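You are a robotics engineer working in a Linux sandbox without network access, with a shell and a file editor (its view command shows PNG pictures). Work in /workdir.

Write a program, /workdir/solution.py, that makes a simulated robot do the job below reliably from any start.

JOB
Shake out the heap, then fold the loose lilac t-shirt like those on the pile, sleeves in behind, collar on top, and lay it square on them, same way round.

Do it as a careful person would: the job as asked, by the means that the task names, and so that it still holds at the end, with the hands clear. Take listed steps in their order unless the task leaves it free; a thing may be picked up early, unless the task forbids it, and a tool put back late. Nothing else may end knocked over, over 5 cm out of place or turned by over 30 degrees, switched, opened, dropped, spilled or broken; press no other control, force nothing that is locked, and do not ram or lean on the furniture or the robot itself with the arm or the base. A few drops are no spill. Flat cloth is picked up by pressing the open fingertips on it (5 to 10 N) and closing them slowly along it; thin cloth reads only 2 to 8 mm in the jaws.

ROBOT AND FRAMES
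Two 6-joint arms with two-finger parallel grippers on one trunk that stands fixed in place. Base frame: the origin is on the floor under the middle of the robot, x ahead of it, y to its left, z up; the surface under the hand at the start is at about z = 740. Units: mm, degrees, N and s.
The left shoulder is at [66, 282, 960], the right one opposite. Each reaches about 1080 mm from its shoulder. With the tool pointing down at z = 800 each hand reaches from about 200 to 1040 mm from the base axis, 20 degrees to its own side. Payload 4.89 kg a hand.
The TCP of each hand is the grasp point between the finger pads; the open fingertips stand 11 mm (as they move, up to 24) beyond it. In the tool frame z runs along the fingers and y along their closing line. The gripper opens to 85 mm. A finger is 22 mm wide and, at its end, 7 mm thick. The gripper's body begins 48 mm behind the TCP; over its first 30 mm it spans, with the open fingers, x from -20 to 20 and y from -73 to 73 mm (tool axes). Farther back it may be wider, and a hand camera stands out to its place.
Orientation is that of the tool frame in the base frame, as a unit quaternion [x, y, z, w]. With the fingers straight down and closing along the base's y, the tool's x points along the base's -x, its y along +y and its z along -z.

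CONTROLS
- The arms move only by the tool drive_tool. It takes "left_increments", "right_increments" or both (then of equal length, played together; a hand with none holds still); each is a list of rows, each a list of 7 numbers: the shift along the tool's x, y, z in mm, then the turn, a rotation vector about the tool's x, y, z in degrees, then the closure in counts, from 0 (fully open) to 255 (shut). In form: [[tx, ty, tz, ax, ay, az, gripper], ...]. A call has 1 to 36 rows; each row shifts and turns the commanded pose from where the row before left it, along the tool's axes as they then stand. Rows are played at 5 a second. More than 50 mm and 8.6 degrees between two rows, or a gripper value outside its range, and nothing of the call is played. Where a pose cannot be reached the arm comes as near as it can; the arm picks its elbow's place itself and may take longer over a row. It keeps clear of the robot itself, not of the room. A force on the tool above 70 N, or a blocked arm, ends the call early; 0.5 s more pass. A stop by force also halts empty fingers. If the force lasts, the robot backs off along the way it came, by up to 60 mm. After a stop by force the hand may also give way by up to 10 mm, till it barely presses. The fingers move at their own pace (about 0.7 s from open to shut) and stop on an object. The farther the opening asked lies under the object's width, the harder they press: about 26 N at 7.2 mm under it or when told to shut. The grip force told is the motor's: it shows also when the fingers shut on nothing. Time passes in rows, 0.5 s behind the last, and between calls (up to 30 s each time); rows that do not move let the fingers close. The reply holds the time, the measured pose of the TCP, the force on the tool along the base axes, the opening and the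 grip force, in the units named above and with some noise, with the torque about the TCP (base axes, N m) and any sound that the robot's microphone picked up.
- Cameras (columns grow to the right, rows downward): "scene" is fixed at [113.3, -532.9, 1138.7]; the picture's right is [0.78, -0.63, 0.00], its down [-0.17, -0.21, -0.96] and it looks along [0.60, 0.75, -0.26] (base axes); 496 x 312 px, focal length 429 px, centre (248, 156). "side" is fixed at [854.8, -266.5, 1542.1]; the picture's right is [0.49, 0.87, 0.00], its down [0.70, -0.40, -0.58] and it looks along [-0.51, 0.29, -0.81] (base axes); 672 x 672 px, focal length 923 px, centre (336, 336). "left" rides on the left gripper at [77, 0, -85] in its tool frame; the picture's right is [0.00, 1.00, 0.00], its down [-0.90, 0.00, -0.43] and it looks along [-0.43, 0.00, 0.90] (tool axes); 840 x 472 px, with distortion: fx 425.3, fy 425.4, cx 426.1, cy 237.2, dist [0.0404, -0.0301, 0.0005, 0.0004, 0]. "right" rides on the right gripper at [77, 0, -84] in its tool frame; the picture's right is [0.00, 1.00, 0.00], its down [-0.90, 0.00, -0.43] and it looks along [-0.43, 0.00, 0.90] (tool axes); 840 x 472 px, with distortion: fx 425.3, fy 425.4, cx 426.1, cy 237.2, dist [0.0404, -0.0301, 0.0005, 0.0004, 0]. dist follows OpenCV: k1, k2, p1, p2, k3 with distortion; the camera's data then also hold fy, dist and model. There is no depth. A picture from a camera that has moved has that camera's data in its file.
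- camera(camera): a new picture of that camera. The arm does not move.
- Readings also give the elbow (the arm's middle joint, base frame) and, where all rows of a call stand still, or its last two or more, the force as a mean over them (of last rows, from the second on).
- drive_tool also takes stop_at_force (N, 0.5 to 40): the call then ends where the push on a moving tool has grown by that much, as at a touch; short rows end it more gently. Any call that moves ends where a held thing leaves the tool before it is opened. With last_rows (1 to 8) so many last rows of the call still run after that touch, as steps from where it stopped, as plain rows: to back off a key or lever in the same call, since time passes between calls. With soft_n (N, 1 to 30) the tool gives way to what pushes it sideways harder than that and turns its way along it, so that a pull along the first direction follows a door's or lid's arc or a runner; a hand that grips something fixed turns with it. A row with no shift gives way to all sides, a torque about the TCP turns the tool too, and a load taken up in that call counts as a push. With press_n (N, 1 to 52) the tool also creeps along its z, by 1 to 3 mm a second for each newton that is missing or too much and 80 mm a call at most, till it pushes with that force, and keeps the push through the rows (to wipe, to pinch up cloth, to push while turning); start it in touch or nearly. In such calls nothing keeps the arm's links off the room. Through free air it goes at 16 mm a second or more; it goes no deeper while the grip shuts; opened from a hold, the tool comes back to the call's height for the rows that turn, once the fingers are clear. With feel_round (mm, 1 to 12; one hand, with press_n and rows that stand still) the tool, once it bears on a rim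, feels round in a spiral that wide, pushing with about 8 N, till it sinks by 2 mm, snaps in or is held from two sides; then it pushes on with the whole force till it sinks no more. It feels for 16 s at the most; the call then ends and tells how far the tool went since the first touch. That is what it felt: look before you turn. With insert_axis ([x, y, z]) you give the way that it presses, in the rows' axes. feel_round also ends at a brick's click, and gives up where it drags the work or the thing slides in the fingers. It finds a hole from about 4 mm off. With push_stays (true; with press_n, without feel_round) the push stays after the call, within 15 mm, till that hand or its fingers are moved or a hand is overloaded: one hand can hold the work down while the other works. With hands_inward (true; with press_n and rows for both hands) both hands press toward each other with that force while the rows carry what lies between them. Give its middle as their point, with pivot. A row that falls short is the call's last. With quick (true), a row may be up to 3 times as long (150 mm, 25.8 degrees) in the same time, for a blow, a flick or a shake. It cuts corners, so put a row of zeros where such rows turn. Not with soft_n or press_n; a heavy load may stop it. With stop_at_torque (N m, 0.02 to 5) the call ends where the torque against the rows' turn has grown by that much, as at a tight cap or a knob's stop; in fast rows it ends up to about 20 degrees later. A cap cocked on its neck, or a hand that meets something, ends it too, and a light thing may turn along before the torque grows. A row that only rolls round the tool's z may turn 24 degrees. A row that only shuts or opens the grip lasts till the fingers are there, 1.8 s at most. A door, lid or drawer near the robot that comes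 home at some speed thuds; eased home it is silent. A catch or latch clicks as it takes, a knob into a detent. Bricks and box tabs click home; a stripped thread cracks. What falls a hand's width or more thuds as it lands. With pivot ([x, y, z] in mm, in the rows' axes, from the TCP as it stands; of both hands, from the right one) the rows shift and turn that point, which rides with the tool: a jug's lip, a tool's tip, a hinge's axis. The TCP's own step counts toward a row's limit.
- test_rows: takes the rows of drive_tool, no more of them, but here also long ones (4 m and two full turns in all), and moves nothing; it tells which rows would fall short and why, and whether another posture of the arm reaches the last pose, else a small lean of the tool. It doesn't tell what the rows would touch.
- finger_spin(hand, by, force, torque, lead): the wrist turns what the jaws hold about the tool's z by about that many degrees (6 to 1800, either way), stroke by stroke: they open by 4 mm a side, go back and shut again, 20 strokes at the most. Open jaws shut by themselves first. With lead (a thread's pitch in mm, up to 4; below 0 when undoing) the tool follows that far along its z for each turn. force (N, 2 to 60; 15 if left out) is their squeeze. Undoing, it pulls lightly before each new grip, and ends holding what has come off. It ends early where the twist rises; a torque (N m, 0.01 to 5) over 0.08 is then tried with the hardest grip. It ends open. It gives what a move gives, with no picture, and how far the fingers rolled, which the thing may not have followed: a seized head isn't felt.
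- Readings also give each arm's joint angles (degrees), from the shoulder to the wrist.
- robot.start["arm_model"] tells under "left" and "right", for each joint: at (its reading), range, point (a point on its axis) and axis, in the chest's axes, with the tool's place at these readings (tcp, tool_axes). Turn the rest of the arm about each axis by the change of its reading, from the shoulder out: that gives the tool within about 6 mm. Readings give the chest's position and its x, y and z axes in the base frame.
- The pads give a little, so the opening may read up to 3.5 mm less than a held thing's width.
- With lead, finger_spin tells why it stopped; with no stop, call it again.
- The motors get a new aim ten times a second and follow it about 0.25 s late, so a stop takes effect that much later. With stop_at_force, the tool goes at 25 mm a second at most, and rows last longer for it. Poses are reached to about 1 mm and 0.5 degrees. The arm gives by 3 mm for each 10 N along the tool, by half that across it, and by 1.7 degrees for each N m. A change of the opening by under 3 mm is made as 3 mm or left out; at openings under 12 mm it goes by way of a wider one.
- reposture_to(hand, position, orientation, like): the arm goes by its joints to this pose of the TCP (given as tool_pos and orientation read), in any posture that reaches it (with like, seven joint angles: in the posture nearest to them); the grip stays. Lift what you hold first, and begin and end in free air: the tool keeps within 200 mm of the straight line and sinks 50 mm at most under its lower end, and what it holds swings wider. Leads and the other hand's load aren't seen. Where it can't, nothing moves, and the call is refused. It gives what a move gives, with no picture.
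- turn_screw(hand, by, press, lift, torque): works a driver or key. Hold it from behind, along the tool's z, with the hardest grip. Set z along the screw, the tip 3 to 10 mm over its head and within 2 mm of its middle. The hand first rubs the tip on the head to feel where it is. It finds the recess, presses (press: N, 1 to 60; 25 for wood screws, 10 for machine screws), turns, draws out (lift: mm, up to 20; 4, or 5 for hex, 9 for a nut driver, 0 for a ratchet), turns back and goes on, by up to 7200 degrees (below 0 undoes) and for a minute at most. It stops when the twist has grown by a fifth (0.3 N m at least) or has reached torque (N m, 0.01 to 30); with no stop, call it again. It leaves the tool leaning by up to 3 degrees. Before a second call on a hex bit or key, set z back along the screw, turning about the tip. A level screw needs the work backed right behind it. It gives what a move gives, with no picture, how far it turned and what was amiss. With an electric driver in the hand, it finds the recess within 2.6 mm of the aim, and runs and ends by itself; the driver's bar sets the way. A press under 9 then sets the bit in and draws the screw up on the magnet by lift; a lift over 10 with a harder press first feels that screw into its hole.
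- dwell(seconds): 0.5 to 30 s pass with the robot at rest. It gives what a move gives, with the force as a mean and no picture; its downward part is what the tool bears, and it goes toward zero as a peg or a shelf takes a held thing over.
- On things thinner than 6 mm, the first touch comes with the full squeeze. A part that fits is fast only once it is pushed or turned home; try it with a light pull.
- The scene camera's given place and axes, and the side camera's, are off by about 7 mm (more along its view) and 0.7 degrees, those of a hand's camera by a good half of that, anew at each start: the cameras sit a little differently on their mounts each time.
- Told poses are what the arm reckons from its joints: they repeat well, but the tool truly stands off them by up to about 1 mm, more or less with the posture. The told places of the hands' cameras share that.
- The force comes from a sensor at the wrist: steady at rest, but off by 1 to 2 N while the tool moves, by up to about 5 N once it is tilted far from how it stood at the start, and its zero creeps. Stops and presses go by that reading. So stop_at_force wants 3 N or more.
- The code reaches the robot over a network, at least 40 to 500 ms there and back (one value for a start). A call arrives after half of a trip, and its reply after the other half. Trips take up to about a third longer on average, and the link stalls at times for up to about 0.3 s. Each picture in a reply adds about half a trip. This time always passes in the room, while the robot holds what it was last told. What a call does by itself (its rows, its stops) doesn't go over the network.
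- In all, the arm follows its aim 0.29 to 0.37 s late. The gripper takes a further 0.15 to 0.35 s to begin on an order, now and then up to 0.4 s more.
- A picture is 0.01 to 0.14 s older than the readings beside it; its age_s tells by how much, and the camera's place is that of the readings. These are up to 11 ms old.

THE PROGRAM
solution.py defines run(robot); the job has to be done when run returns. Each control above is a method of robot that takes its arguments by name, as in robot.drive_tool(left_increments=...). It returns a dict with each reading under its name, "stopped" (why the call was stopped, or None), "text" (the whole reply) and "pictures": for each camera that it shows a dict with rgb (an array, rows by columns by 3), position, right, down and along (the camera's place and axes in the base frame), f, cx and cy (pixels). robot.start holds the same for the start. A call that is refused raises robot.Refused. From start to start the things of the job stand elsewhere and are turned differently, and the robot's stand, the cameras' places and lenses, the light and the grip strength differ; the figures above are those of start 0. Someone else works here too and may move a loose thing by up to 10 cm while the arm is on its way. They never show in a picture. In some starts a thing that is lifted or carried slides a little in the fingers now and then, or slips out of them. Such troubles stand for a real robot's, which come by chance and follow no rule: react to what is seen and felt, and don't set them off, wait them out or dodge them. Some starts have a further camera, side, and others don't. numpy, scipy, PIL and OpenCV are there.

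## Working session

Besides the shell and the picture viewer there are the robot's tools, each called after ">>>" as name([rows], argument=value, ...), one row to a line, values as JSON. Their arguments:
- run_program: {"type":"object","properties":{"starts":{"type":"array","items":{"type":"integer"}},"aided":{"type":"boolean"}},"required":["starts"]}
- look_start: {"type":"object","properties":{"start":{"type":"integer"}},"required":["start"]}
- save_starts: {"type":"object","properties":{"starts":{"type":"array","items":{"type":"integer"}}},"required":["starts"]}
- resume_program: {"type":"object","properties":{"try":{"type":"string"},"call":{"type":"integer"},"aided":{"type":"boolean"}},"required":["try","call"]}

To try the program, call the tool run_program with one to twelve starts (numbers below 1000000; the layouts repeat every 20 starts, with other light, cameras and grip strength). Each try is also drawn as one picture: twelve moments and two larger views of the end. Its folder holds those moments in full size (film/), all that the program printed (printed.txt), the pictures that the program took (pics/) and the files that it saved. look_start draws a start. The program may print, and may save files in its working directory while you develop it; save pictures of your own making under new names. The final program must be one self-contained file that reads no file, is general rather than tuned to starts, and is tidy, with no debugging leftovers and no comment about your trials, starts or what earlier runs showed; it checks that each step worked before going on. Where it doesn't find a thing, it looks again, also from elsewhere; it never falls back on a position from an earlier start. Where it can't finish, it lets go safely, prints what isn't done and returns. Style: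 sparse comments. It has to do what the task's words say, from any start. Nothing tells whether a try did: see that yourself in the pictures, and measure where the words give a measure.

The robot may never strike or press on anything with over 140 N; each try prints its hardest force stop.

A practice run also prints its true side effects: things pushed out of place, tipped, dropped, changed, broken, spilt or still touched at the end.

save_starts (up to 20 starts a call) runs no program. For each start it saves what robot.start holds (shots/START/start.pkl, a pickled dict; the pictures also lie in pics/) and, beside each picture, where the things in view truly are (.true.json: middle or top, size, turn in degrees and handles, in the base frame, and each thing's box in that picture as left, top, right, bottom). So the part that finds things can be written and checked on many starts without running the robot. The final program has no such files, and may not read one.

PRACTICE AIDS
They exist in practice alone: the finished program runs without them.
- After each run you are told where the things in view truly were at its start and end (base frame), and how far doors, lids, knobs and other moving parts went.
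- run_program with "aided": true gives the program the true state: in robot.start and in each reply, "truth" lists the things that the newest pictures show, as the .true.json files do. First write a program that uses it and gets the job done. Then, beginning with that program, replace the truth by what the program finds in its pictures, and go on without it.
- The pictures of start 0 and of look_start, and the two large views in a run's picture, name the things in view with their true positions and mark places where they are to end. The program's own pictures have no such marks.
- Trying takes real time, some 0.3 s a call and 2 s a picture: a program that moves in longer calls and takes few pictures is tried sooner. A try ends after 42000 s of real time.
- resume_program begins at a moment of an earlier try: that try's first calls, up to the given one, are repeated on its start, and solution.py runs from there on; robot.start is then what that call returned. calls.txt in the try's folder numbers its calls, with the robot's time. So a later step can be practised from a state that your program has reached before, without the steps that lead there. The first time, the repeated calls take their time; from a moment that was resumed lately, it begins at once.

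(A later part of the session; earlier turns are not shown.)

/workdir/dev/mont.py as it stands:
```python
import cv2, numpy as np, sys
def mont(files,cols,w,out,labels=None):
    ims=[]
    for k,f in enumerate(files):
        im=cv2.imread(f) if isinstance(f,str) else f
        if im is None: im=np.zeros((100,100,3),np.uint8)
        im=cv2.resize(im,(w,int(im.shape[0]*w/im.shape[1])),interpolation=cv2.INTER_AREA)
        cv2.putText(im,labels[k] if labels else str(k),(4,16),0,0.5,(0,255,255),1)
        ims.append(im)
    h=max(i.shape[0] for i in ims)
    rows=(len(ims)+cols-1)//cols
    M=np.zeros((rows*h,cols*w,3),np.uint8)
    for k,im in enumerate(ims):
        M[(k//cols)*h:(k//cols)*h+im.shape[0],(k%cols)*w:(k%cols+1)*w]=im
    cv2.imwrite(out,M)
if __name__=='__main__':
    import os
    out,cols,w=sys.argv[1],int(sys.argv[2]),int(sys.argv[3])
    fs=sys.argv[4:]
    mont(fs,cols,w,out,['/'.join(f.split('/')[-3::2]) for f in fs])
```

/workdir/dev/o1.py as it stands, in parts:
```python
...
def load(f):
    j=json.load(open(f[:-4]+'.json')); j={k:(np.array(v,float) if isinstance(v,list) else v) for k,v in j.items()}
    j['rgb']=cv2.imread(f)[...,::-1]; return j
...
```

View /workdir/dev/m.png

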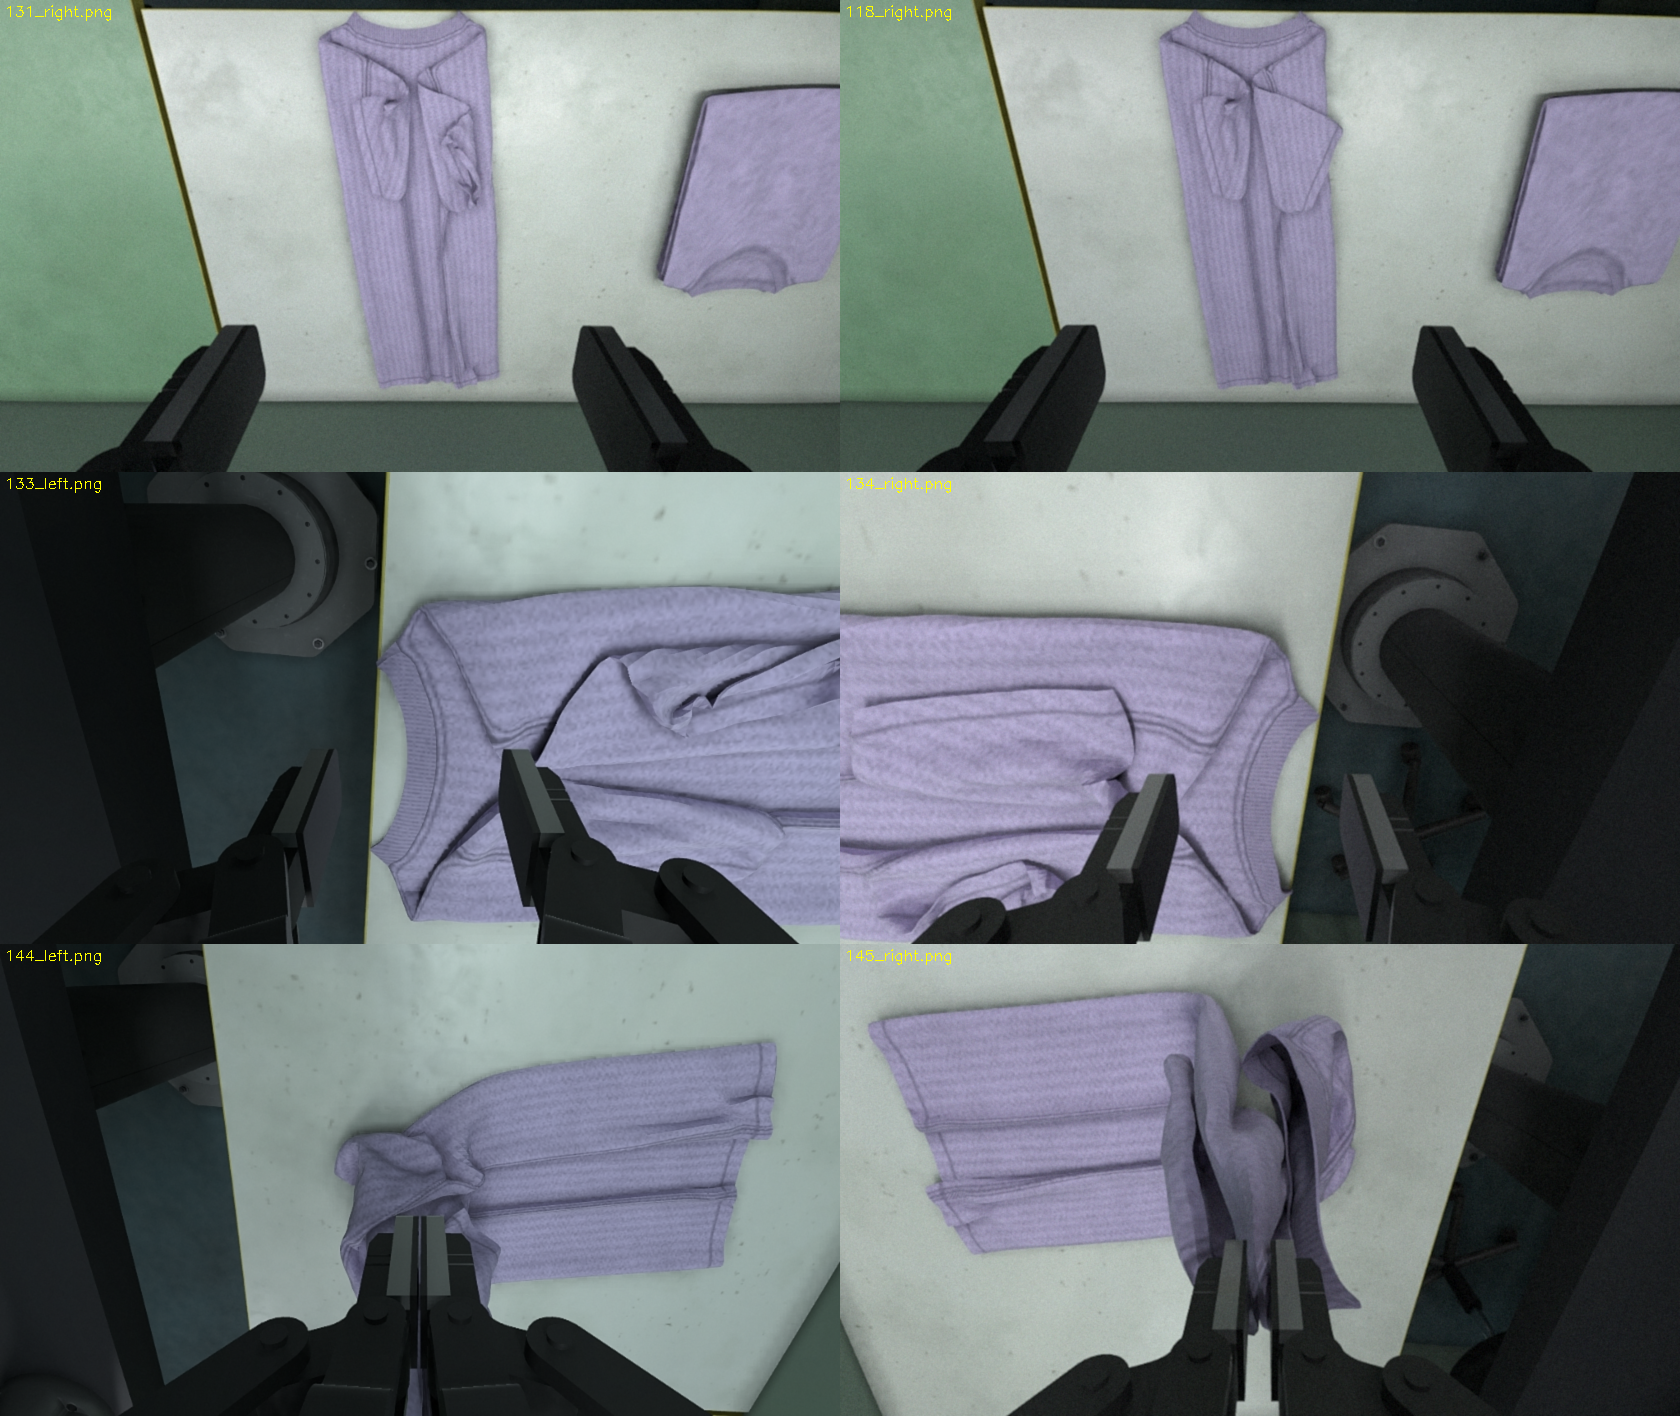

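```bash
cd /workdir/runs; grep -h -A2 -E "STOP|TEXT" 0{17,18,20,21}*/printed.txt | cut -c1-260 | head -70; cat 025_start107/pics/144_left.json | head -c 900; echo; for s in 110 103 112; do awk '{printf "%s:%s%s ", $1,$2,($4=="camera"?"c":"")}' 025_start$s/calls.txt | rev | cut -c1-420 | rev; echo; done
```

```text
   STOP 12 stopped in row 7 (right hand): the force on the tool changed by as much as was asked; the commanded pose now lies on the row's line, as far along as the tool got
12 t17 r513 closing | r [454. -76. 743.] gap 4.8 grip 20 F [-0.1 0.2 2.5]
13 t18 r572 pinched | r [454. -76. 743.] gap 4.8 grip 21 F [-0.2 -0.2 4.7]
--
   STOP 22 stopped in row 7 (left hand): the force on the tool changed by as much as was asked; the commanded pose now lies on the row's line, as far along as the tool got
22 t45 r1851 closing | l [ 584. -124. 742.] gap 5.7 grip 6 F [0. 0.2 1.5] r [ 542. -541. 1052.] gap 4.4 grip 21 F [ 0.3 -0.4 -0.3]
23 t46 r1908 pinched | l [ 584. -123. 742.] gap 4.8 grip 20 F [ 0.1 -1. 4.1] r [ 542. -541. 1052.] gap 4.4 grip 21 F [ 0.3 -0.4 -0.4]
--
   STOP 43 stopped in row 1 (right hand): the force on the tool changed by as much as was asked; the commanded pose now lies on the row's line, as far along as the tool got
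43 t86 r3457 closing | l [ 770. -102. 743.] gap 4.8 grip 6 F [0. 0.2 1. ] r [ 367. -607. 740.] gap 3.1 grip 10 F [ 0.2 -0.7 0. ]
44 t86 r3501 pinched | l [ 770. -102. 743.] gap 4.8 grip 6 F [ 0.1 -0.1 2.9] r [ 368. -608. 740.] gap 3.1 grip 9 F [-0.9 0.8 6. ]
--
   STOP 61 stopped in row 7 (left hand): the force on the tool changed by as much as was asked; the commanded pose now lies on the row's line, as far along as the tool got
61 t124 r4508 closing | l [865. 56. 743.] gap 5.2 grip 4 F [-0.1 0.3 2.9] r [ 857. -375. 743.] gap 4.4 grip 4 F [0.6 0. 3.9]
62 t125 r4541 pinched | l [865. 56. 742.] gap 5.2 grip 3 F [ 0.1 -0.6 3.9] r [ 857. -375. 743.] gap 4.4 grip 5 F [ 0.4 -0.1 4.2]
--
   STOP 79 stopped in row 7 (right hand): the force on the tool changed by as much as was asked; the commanded pose now lies on the row's line, as far along as the tool got
79 t166 r5415 closing | l [913. 111. 748.] gap 3.6 grip 6 F [-0.8 -1.1 1.3] r [384. 163. 750.] gap 4.4 grip 21 F [2. 0.4 3.2]
80 t167 r5448 pinched | l [914. 111. 748.] gap 3.6 grip 6 F [-1.2 -1.4 3.5] r [384. 162. 750.] gap 4.4 grip 20 F [2.4 0.5 5.8]
--
   TEXT 90 right hand out of reach, approached as far as the arm can: row 2 (row 2: the arm would meet the other arm; short by 5.0 mm and 0.0 degrees)
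92 t187 r5740 pressed {r:0.7 l:0.9} | l [ 411. -413. 748.] gap 42.8 grip 0 F [ 0.3 -0.2 4.9] r [ 954. -318. 747.] gap 42.4 grip 1 F [-1. 0.9 4.9]
93 t188 r5790 closing | l [ 412. -413. 750.] gap 14.5 grip 1 F [2.4 0.3 6.9] r [ 955. -317. 749.] gap 12.4 grip 1 F [0.6 1.9 6.5]
   STOP 94 stopped in row 7 (right hand): the force on the tool changed by as much as was asked; the commanded pose now lies on the row's line, as far along as the tool got
94 t195 r6019 closing | l [ 412. -414. 751.] gap 6.1 grip 3 F [ 1.3 -1.2 3.7] r [ 956. -318. 749.] gap 2.7 grip 20 F [-0.1 0.3 3. ]
95 t196 r6055 pinched | l [ 412. -414. 750.] gap 6.1 grip 3 F [ 1.8 -1.4 5.4] r [ 956. -317. 749.] gap 2.7 grip 21 F [-0.3 0. 3. ]
   TEXT 96 left hand out of reach, approached as far as the arm can: row 1 (row 1: the arm would meet the other arm; short by 7.0 mm and 0.0 degrees)
   TEXT 97 left hand out of reach, approached as far as the arm can: row 1 (row 1: the arm would meet the other arm; short by 24.0 mm and 0.0 degrees)
   TEXT 98 left hand out of reach, approached as far as the arm can: row 1 (row 1: the arm would meet the other arm; short by 18.0 mm and 0.0 degrees)
   TEXT 99 left hand out of reach, approached as far as the arm can: row 1 (row 1: the arm would meet the other arm; short by 34.0 mm and 1.0 degrees)
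99 t201 r6190 setback an arm could not make its move | l [ 410. -390. 785.] gap 3.6 grip 21 F [ 0.5 -1.1 0.4] r [ 954. -285. 783.] gap 2.7 grip 21 F [ 0.1 -0.1 0.7]
   TEXT 101 left hand out of reach, approached as far as the arm can: row 1 (row 1: the arm would meet the other arm; short by 29.0 mm and 0.0 degrees)
105 t210 r6260 survey
105 t210 r6260 corners [(287 -224 131) (408 -431 118) (959 -322 131) (969 -8 107) (322 0 123)] 0
--
   STOP 110 stopped in row 7 (right hand): the force on the tool changed by as much as was asked; the commanded pose now lies on the row's line, as far along as the tool got
110 t225 r6554 closing | r [ 930. -310. 745.] gap 5.2 grip 2 F [ 0.5 -0.2 2.4]
111 t227 r6601 pinched | r [ 930. -310. 745.] gap 2.7 grip 21 F [0.3 0.1 4.2]
--
   STOP 120 stopped in row 7 (left hand): the force on the tool changed by as much as was asked; the commanded pose now lies on the row's line, as far along as the tool got
120 t255 r7220 closing | l [449. 5. 743.] gap 6.1 grip 6 F [ 0.1 -0.1 2.2] r [ 539. -537. 1050.] gap 2.7 grip 21 F [ 0.6 0.4 -0.5]
121 t256 r7244 pinched | l [448. 6. 743.] gap 6.1 grip 6 F [ 0.5 -0.6 4.4] r [ 539. -537. 1050.] gap 2.7 grip 21 F [ 0.7 0.4 -0.9]
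--
   STOP 11 stopped in row 7 (right hand): the force on the tool changed by as much as was asked; the commanded pose now lies on the row's line, as far along as the tool got
11 t22 r714 closing | r [623. 184. 743.] gap 6.9 grip 11 F [-0.3 0.4 1.8]
12 t23 r775 pinched | r [623. 184. 742.] gap 6.9 grip 11 F [-0.4 0.2 4.1]
--
   STOP 21 stopped in row 6 (left hand): the force on the tool changed by as much as was asked; the commanded pose now lies on the row's line, as far along as the tool got
21 t48 r1858 closing | l [525. -48. 743.] gap 4.0 grip 36 F [ 0. -0.1 2.4] r [ 583. -540. 1053.] gap 6.9 grip 10 F [-0.3 0.1 -0.3]
22 t50 r1926 pinched | l [524. -47. 742.] gap 4.0 grip 37 F [ 0.4 -1.2 4.7] r [ 583. -540. 1053.] gap 6.9 grip 10 F [ 0. 0. -0.5]
--
   STOP 40 stopped in row 1 (right hand): the force on the tool changed by as much as was asked; the commanded pose now lies on the row's line, as far along as the tool got
40 t87 r3406 closing | l [761. 10. 743.] gap 4.0 grip 6 F [-0.3 0.1 1.6] r [ 381. -504. 742.] gap 5.3 grip 7 F [-0.3 0.4 2.3]
41 t88 r3463 pinched | l [761. 10. 743.] gap 4.0 grip 5 F [-0.6 0.4 3.3] r [ 381. -504. 742.] gap 5.3 grip 7 F [-0.4 0.5 6.7]
--
   STOP 59 stopped in row 7 (right hand): the force on the tool changed by as much as was asked; the commanded pose now lies on the row's line, as far along as the tool got
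59 t125 r4405 closing | l [897. 156. 743.] gap 2.0 grip 36 F [-1.1 0. 3.6] r [ 883. -286. 742.] gap 3.6 grip 36 F [-0.3 0.1 3.4]
60 t126 r4446 pinched | l [897. 156. 743.] gap 2.0 grip 36 F [-1. -0.7 3.8] r [ 883. -286. 742.] gap 3.6 grip 36 F [0.1 0. 3.9]
--
   STOP 79 stopped in row 7 (right hand): the force on the tool changed by as much as was asked; the commanded pose now lies on the row's line, as far along as the tool got
79 t167 r5353 closing | l [954. 199. 748.] gap 2.3 grip 36 F [0.5 0.1 5.4] r [422. 231. 750.] gap 4.0 grip 36 F [ 1.9 -0.1 3.3]
80 t169 r5395 pinched | l [953. 200. 748.] gap 2.3 grip 36 F [ 0.5 -0.7 7. ] r [422. 231. 749.] gap 4.0 grip 36 F [3. 0.2 5.1]
--
   TEXT 90 right hand out of reach, approached as far as the arm can: row 2 (row 2: the arm would meet the other arm; short by 5.0 mm and 0.0 degrees)
92 t190 r5716 pressed {r:-0.4 l:1.4} | l [ 463. -351. 747.] gap 42.2 grip 0 F [ 2.1 -0.3 5. ] r [ 986. -231. 746.] gap 42.9 grip 1 F [0. 0.1 6.3]
93 t192 r5759 closing | l [ 463. -351. 749.] gap 13.9 grip 1 F [3. 0. 7.6] r [ 986. -230. 748.] gap 13.9 grip 2 F [0.6 0.7 7.6]
   STOP 94 stopped in row 8 (left hand): the force on the tool changed by as much as was asked; the commanded pose now lies on the row's line, as far along as the tool got
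94 t199 r5974 closing | l [ 464. -352. 749.] gap 4.0 grip 36 F [ 2.9 -1.8 5.4] r [ 988. -230. 748.] gap 5.3 grip 4 F [1.1 0. 2.1]
95 t200 r6008 pinched | l [ 463. -352. 749.] gap 4.0 grip 36 F [ 2.9 -2.2 6.8] r [ 988. -230. 748.] gap 5.3 grip 4 F [-0.2 0.5 3.2]
   TEXT 96 left hand out of reach, approached as far as the arm can: row 2 (row 2: the arm would meet the other arm; short by 21.0 mm and 0.0 degrees)
{"position": [498.1, 147.3, 1181.3], "right": [0.9966, 0.0819, 0.0004], "down": [0.0738, -0.9001, 0.4293], "along": [0.0354, -0.4278, -0.9032], "f": 425.3, "cx": 426.1, "cy": 237.2, "fy": 425.4, "dist": [0.0404, -0.0301, 0.0005, 0.0004, 0], "model": "radial", "age_s": 0.043}


bash: rev: command not found
bash: rev: command not found
bash: rev: command not found
bash: rev: command not found
bash: rev: command not found
bash: rev: command not found
```

```bash
cd /workdir/dev; python3 - <<'EOF'
import cv2, numpy as np
a=cv2.imread('../runs/025_start107/pics/144_left.png')[200:472,320:520]; b=cv2.imread('../runs/025_start107/pics/145_right.png')[200:472,320:520]
import glob
from o1 import *
c=[f for f in sorted(glob.glob('../runs/025_start110/pics/*_left.png')) if 1165<load(f)['position'][2]<1195]
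print(c)
c=cv2.imread(c[-1])[200:472,320:520]
cv2.imwrite('m.png',cv2.resize(np.hstack([a,b,c]),None,fx=3,fy=3,interpolation=cv2.INTER_CUBIC))
EOF
```

```text
['../runs/025_start110/pics/129_left.png']
```

View /workdir/dev/m.png

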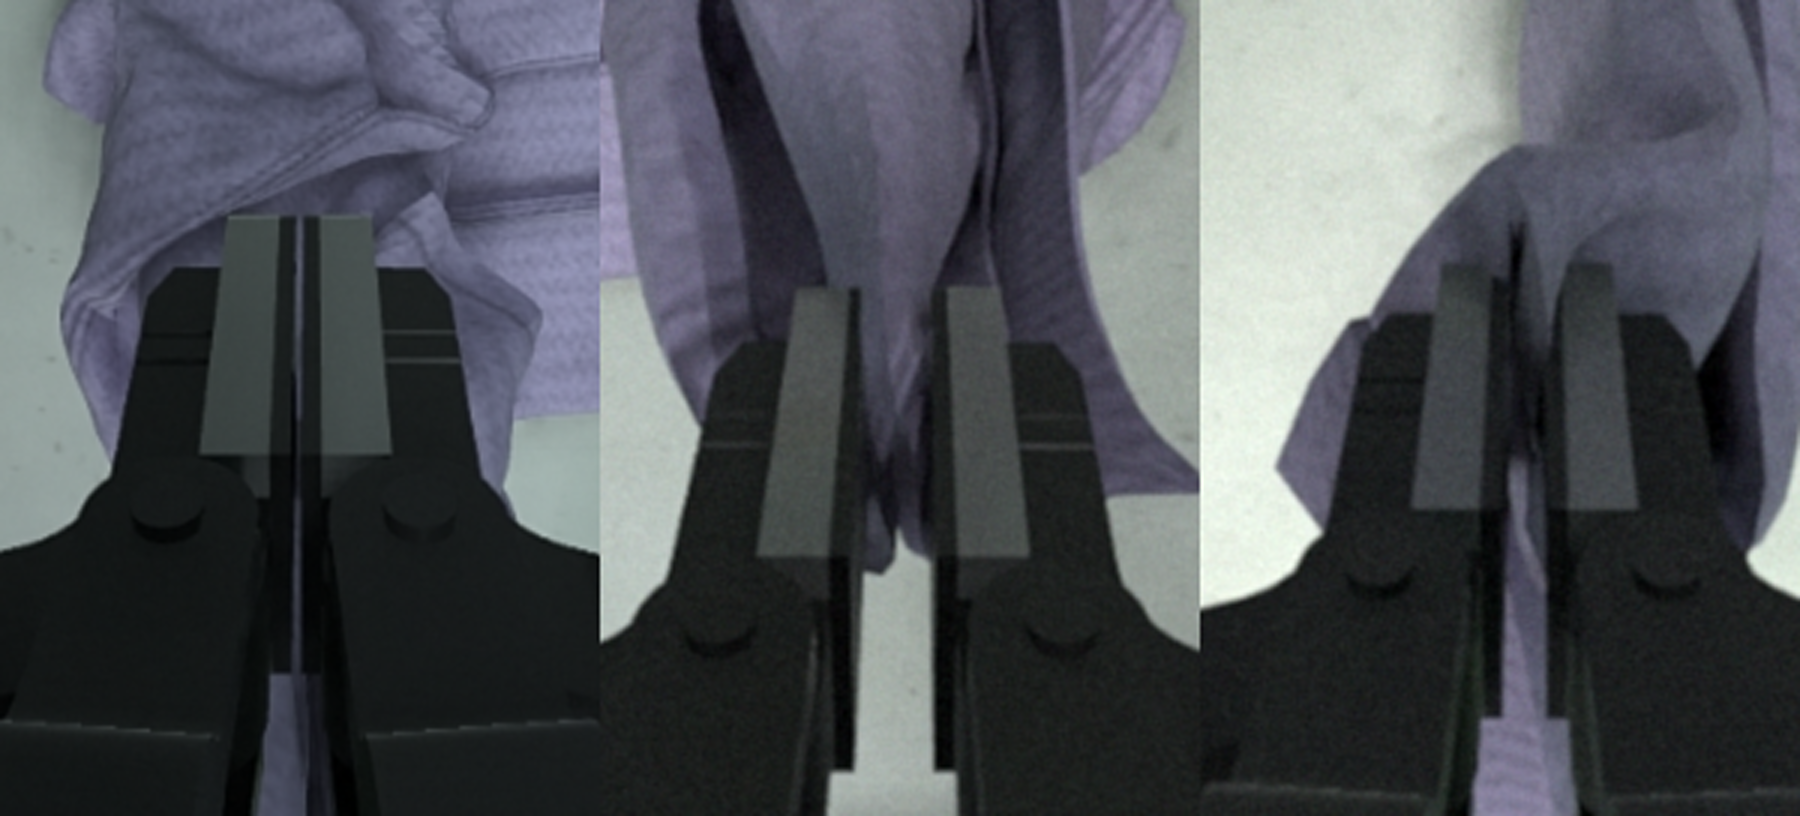

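```bash
cd /workdir/runs; cat 0{1,2}*/printed.txt 2>/dev/null | grep -E "pinched|hanging|landed|across|setback" | grep -oE "gap -?[0-9.]+" | awk '$2<3.3{print $2}' | sort -n | uniq -c | tr '\n' ' '; echo; grep -E "gap (0|1)\.[0-9] " 0{1,2}*/printed.txt | cut -c1-250 | head -40; grep -h -E "STOP" 0{1,2}*/printed.txt | grep -v "force on the tool changed" | cut -c1-240 | head; for s in 110 103 112; do tail -32 025_start$s/calls.txt | awk '{printf "%s:%s%s ", $1,$2,($4=="camera"?"c":"")}'; echo; done
```

```text
     58 0.0       1 0.7       1 1.5       2 1.6       7 2.0       6 2.3      11 2.4       1 2.5       2 2.6       8 2.7       8 2.8       3 2.9       5 3.0       4 3.1      18 3.2 
011_start16/printed.txt:79 t156 r6757 pinched | l [1043. 212. 870.] gap 46.1 grip 0 F [ 0.1 -0.8 -0.8] r [551. 249. 780.] gap 0.0 grip 20 F [-0.7 0.4 1.8]
011_start4/printed.txt:43 t90 r4289 setback the shirt slipped out of the fingers | l [ 550. 294. 1510.] gap 0.0 grip 26 F [-1.8 -2.2 0.9] r [ 550. -434. 1510.] gap 3.1 grip 33 F [ 0.1 2.3 -0.9]
013_start5/printed.txt:110 t244 r11796 hanging 0 | l [ 653. 543. 1135.] gap 1.6 grip 31 F [-0.3 -0.4 -0.3] r [ 670. 301. 1132.] gap 5.6 grip 30 F [-1.7 -0.8 0.5]
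015_start9/printed.txt:pure             dt 2.00 gap 0.0 grip 33  | later gap 0.0 | open dt 1.90
015_start9/printed.txt:moving           dt 1.50 gap 0.0 grip 33  | later gap 0.0 | open dt 1.90
015_start9/printed.txt:quick            dt 1.50 gap 0.0 grip 33  | later gap 0.0 | open dt 1.90
015_start9/printed.txt:quick long       dt 1.50 gap 0.0 grip 29  | later gap 0.0 | open dt 1.90
015_start9/printed.txt:then 254         dt 1.80 gap 0.0 grip 33  | later gap 0.0 | open dt 1.70
015_start9/printed.txt:press            dt 1.50 gap 0.0 grip 32  | later gap 0.0 | open dt 1.90
015_start9/printed.txt:soft             dt 1.50 gap 0.0 grip 33  | later gap 0.0 | open dt 1.90
015_start9/printed.txt:stopforce        dt 1.50 gap 0.0 grip 33  | later gap 0.0 | open dt 1.90
015_start9/printed.txt:stoptorque       dt 1.50 gap 0.0 grip 33  | later gap 0.0 | open dt 1.90
015_start9/printed.txt:stays            dt 1.80 gap 0.0 grip 33  | later gap 0.0 | open dt 1.90
015_start9/printed.txt:touch            dt 2.70 gap 0.0 grip 8  | later gap 0.0 | open dt 1.70
015_start9/printed.txt:touch            dt 2.70 gap 0.0 grip 32  | later gap 0.0 | open dt 1.90
015_start9/printed.txt:shut into touch dt 1.40 gap 0.0 [0.  0.7 1. ] stopped in row 4 (right hand): the force on the tool changed by as much as was asked; the commanded pose now lies on the row's line, as far along as the tool got
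015_start9/printed.txt:shut into touch dt 1.40 gap 0.0 [-3.9  1.  10.6] stopped in row 4 (right hand): the force on the tool changed by as much as was asked; the commanded pose now lies on the row's line, as far along as the tool got
016_start0/printed.txt:11 t13 r50 hanging {l:[26. 98.] r:[ 26. -98.]} 369 0 0 [0. 0.] | l [ 763. 528. 1176.] gap 0.0 grip 14 F [ 1.1 0.5 -0.1] r [ 750. 332. 1173.] gap 0.0 grip 21 F [-0.3 0.7 -0.3]
016_start0/printed.txt:13 t19 r70 landed | l [348. 554. 797.] gap 0.0 grip 14 F [ 0.8 0.1 -0.7] r [334. 359. 796.] gap 0.0 grip 21 F [-0.3 0.7 0.7]
016_start12/printed.txt:11 t17 r58 hanging {l:[26. 98.] r:[ 26. -98.]} 369 44 0 [0. 0.] | l [ 862. 490. 1175.] gap 0.0 grip 24 F [ 0. -0.1 -0.8] r [ 860. 293. 1175.] gap 0.0 grip 25 F [-2.2 -0.1 10.9]
016_start12/printed.txt:13 t22 r308 landed | l [490. 489. 797.] gap 0.0 grip 24 F [ 0. 0.6 -0.6] r [492. 292. 795.] gap 0.0 grip 25 F [0.3 0. 3.7]
016_start13/printed.txt:11 t18 r64 hanging {l:[26. 98.] r:[ 26. -98.]} 369 24 0 [6. 0.] | l [ 749. 601. 1176.] gap 0.0 grip 19 F [-0.4 0.2 -1.2] r [ 750. 404. 1174.] gap 0.0 grip 22 F [ 0.1 -4.2 0.4]
016_start13/printed.txt:13 t24 r367 landed | l [360. 598. 797.] gap 0.0 grip 18 F [-0.4 -0.6 -0.8] r [358. 404. 796.] gap 0.0 grip 22 F [ 0. -0.8 0.1]
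016_start14/printed.txt:11 t15 r53 hanging {l:[26. 98.] r:[ 26. -98.]} 369 0 0 [0. 0.] | l [ 844. 537. 1176.] gap 0.0 grip 17 F [-0.5 0.8 0.2] r [ 790. 349. 1177.] gap 0.0 grip 17 F [-0.1 0.7 -0.1]
016_start14/printed.txt:13 t20 r299 landed | l [446. 655. 796.] gap 0.0 grip 17 F [ 0.1 -0.4 0.4] r [392. 466. 797.] gap 0.0 grip 17 F [-0.1 -0.2 -0.5]
016_start15/printed.txt:11 t18 r63 hanging {l:[26. 98.] r:[ 26. -98.]} 369 84 252 [2. 8.] | l [ 475. 604. 1177.] gap 0.0 grip 21 F [ 0.2 -0.6 -0.2] r [ 482. 407. 1175.] gap 0.0 grip 20 F [ 0.6 -3.9 0. ]
016_start15/printed.txt:13 t24 r330 landed | l [394. 600. 797.] gap 0.0 grip 22 F [0.5 0.5 0.1] r [401. 403. 797.] gap 0.0 grip 19 F [ 0.1 -0.5 0.3]
016_start16/printed.txt:12 t17 r61 hanging {l:[26. 98.] r:[ 26. -98.]} 369 200 330 [2. 6.] | l [ 430. 537. 1176.] gap 0.0 grip 22 F [ 0.3 -0.1 -0.3] r [ 451. 339. 1177.] gap 0.0 grip 15 F [0. 0.1 0.6]
016_start16/printed.txt:14 t22 r307 landed | l [541. 547. 796.] gap 0.0 grip 22 F [0.3 0.2 0.4] r [564. 353. 796.] gap 0.0 grip 15 F [0. 0.7 0.8]
016_start18/printed.txt:11 t20 r65 hanging {l:[26. 98.] r:[ 26. -98.]} 369 120 330 [0. 4.] | l [ 433. 523. 1175.] gap 0.0 grip 24 F [ 0.2 -0.7 0.3] r [ 456. 327. 1175.] gap 0.0 grip 24 F [ 9. 0.7 -3.7]
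016_start18/printed.txt:13 t26 r372 landed | l [468. 528. 796.] gap 0.0 grip 24 F [ 0.6 -0.1 0.4] r [492. 334. 797.] gap 0.0 grip 24 F [ 3.2 -0.1 -1. ]
016_start19/printed.txt:11 t15 r54 hanging {l:[26. 98.] r:[ 26. -98.]} 369 0 0 [10. 4.] | l [ 815. 535. 1175.] gap 0.0 grip 31 F [-0.2 0.5 0.1] r [ 777. 343. 1175.] gap 0.0 grip 32 F [ 1.3 0.6 -2. ]
016_start19/printed.txt:13 t20 r73 landed | l [407. 615. 796.] gap 0.0 grip 31 F [-0.2 0. 0.5] r [370. 422. 797.] gap 0.0 grip 32 F [ 0. 0.1 -0.7]
016_start2/printed.txt:11 t15 r55 hanging {l:[26. 98.] r:[ 26. -98.]} 369 136 330 [10. 2.] | l [ 408. 510. 1173.] gap 0.0 grip 21 F [0.4 0. 0.4] r [ 447. 317. 1175.] gap 0.0 grip 21 F [3.3 2.6 4.3]
016_start2/printed.txt:13 t20 r325 landed | l [457. 521. 797.] gap 0.0 grip 21 F [0.5 0.4 0.2] r [498. 328. 795.] gap 0.0 grip 20 F [0.3 0.4 2. ]
016_start3/printed.txt:11 t15 r53 hanging {l:[26. 98.] r:[ 26. -98.]} 369 0 0 [0. 0.] | l [ 857. 468. 1176.] gap 0.0 grip 22 F [ 0.2 0. -0.2] r [ 788. 285. 1174.] gap 0.0 grip 24 F [-0.1 -0.9 -1.8]
016_start3/printed.txt:13 t20 r69 landed | l [470. 616. 796.] gap 0.0 grip 22 F [ 0.6 0.2 -0.1] r [399. 431. 796.] gap 0.0 grip 24 F [ 0.1 -1. -0.7]
016_start4/printed.txt:11 t17 r57 hanging {l:[26. 98.] r:[ 26. -98.]} 369 36 0 [14. 4.] | l [ 736. 611. 1174.] gap 0.0 grip 27 F [-0.1 0.4 0.4] r [ 734. 415. 1173.] gap 0.0 grip 26 F [0.4 5.8 2.7]
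016_start4/printed.txt:13 t22 r344 landed | l [357. 614. 797.] gap 0.0 grip 27 F [ 0.1 -0.6 0.2] r [356. 418. 795.] gap 0.0 grip 27 F [-0.5 1.5 0.5]
016_start7/printed.txt:12 t20 r70 hanging {l:[26. 98.] r:[ 26. -98.]} 369 136 330 [2. 4.] | l [ 368. 629. 1175.] gap 0.0 grip 22 F [ 0.8 -0.3 -0.4] r [ 373. 434. 1177.] gap 0.0 grip 23 F [ 3.5 -4. 0. ]
   STOP 66 stopped in row 1 (left hand): the arm was blocked (arm near the other arm); the commanded pose is now the measured one
   STOP 67 stopped in row 1 (left hand): the arm was blocked (arm near the other arm); the commanded pose is now the measured one
   STOP 68 stopped in row 1 (left hand): the arm was blocked (arm near the other arm); the commanded pose is now the measured one
   STOP 38 stopped in row 1 (right hand): the force on the tool passed its limit at 70 N (the readings are from after the stop); the commanded pose is now the measured one
   STOP 43 stopped in row 3 (left hand): the held thing left the tool; the commanded pose is now the measured one
   STOP 37 stopped in row 1 (right hand): the force on the tool passed its limit at 70 N (the readings are from after the stop); the commanded pose is now the measured one
   STOP 137 stopped in row 21 (left hand): the arm was blocked (arm near the other arm); the commanded pose is now the measured one
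   STOP 138 stopped in row 13 (left hand): the arm was blocked (arm near the other arm); the commanded pose is now the measured one
   STOP 33 stopped in row 1 (right hand): the held thing left the tool; the commanded pose is now the measured one
   STOP 16 stopped in row 1 (left hand): the arm was blocked (arm near the other arm); the commanded pose is now the measured one
93:212.6c 94:213.3c 95:215.4 96:217.2 97:219.4 98:221.6 99:223.5 100:225.6 101:225.9c 102:226.7c 103:230.2 104:231.9 105:234.2 106:238.6 107:238.9c 108:239.5c 109:243.1 110:243.4c 111:244.0c 112:247.0 113:248.7 114:251.5 115:253.4 116:258.1 117:261.4 118:261.7c 119:264.8 120:267.3 121:269.2 122:271.6 123:274.6 124:274.9c 
114:235.8 115:237.4 116:239.3 117:241.5 118:247.2 119:249.0 120:251.2 121:251.2c 122:251.6c 123:255.0 124:256.5 125:257.6 126:261.9 127:262.0c 128:262.3c 129:266.1 130:266.1c 131:266.5c 132:268.2 133:269.8 134:271.7 135:273.5 136:275.9 137:279.1 138:282.3 139:282.4c 140:284.9 141:287.1 142:288.8 143:290.4 144:292.8 145:292.8c 
95:218.7c 96:220.9 97:222.8 98:225.0 99:228.9 100:234.9 101:237.0 102:239.2 103:239.7c 104:240.6c 105:244.5 106:246.1 107:247.5 108:251.8 109:252.3c 110:253.2c 111:256.9 112:257.4c 113:258.3c 114:261.4 115:263.2 116:265.7 117:268.3 118:272.0 119:275.4 120:275.8c 121:278.9 122:281.6 123:283.9 124:285.5 125:288.6 126:289.0c 
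```

```bash
cd /workdir/dev; python3 - <<'EOF'
import glob
from mont import mont
fs=[f for f in sorted(glob.glob('../runs/025_start107/pics/*.png')) if 171<int(f.split('/')[-1][:3])]
print(len(fs))
mont(fs,7,280,'m.png',[f.split('/')[-1] for f in fs])
EOF
tail -n +138 ../runs/025_start107/calls.txt | awk '{printf "%s:%d%s ", $1,$2,($4=="camera"?"c":"")}'
```

```text
51
138:292c 139:294 140:296 141:297 142:299 143:301 144:303 145:306 146:307 147:311 148:316 149:318 150:321 151:326 152:326c 153:326c 154:329 155:331 156:333 157:335 158:337 159:343 160:346 161:351 162:355 163:355c 164:357 165:358 166:359 167:361 168:363 169:364 170:366 171:368 172:370 173:373 174:378 175:382 176:383c 177:384 178:386 179:387 180:390 181:395 182:399 183:401 184:402 185:405 186:408 187:411 188:414 189:417 190:417c 191:418c 192:422 193:422c 194:423c 195:424 196:426 197:428 198:430 199:434 200:435 201:437 202:440 203:442 204:447 205:449 206:453 207:453c 208:453c 209:457 210:457c 211:458c 212:460 213:461 214:464 215:469 216:473 217:475 218:477 219:478 220:481 221:483 222:488 223:490 224:493 225:493c 226:494c 227:497 228:497c 229:497c 230:499 231:501 232:503 233:506 234:510 235:511 236:513 237:514 238:517 239:520 240:523 241:525 242:528 243:528c 244:528c 245:532 246:532c 247:532c 248:535 249:537 250:539 251:544 252:548 253:549 254:551 255:554 256:558 257:563 258:564 259:566 260:570 261:571c 262:571c 263:574 264:575 265:577 266:579 267:581 268:585 269:589 270:593 271:593c 272:595 273:597 274:598 275:600 276:606 277:610 278:611 279:613 280:616 281:618 282:622 283:624 284:627 285:628c 286:628c 287:631 288:633 289:634 290:636 291:639 292:640 293:644 294:648 295:652 296:652c 297:654 298:656 299:657 300:660 301:665 302:670 303:671 304:673 305:676 306:678 307:682 308:684 309:687 310:687c 311:688c 312:692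 313:692c 314:692c 315:695 316:696 317:699 318:705 319:709 320:710 321:711 322:714 323:717 324:721 325:723 326:727 327:727c 328:727c 329:731 330:731c 331:731c 332:733 333:735 334:737 335:742 336:746 337:747 338:749 339:752 340:755 341:759 342:761 343:763 344:766 345:766c 346:767c 347:769 348:771 349:772 350:774 351:776 352:782 353:786 354:790 355:795 356:795c 357:798 358:800 359:801 360:803 361:805 362:810 363:811 364:813 365:816 366:818 367:822 368:823 369:827 370:827c 371:827c 372:831 373:831c 374:832c 375:834 376:836 377:838 378:844 379:847 380:849 381:850 382:853 383:855 384:859 385:861 386:865 387:865c 388:866c 389:870 390:870c 391:870c 392:872 393:874 394:875 395:881 396:884 397:886 398:887 399:891 400:894 401:898 402:900 403:903 404:906 405:906c 406:907c 407:911 408:911c 409:914 410:916 411:918 412:919 413:925 414:928 415:930 416:931 417:935 418:936c 419:936c 420:940 421:940c 422:942 423:944 424:945 425:951 426:954 427:957 428:958 429:960 430:961 
```

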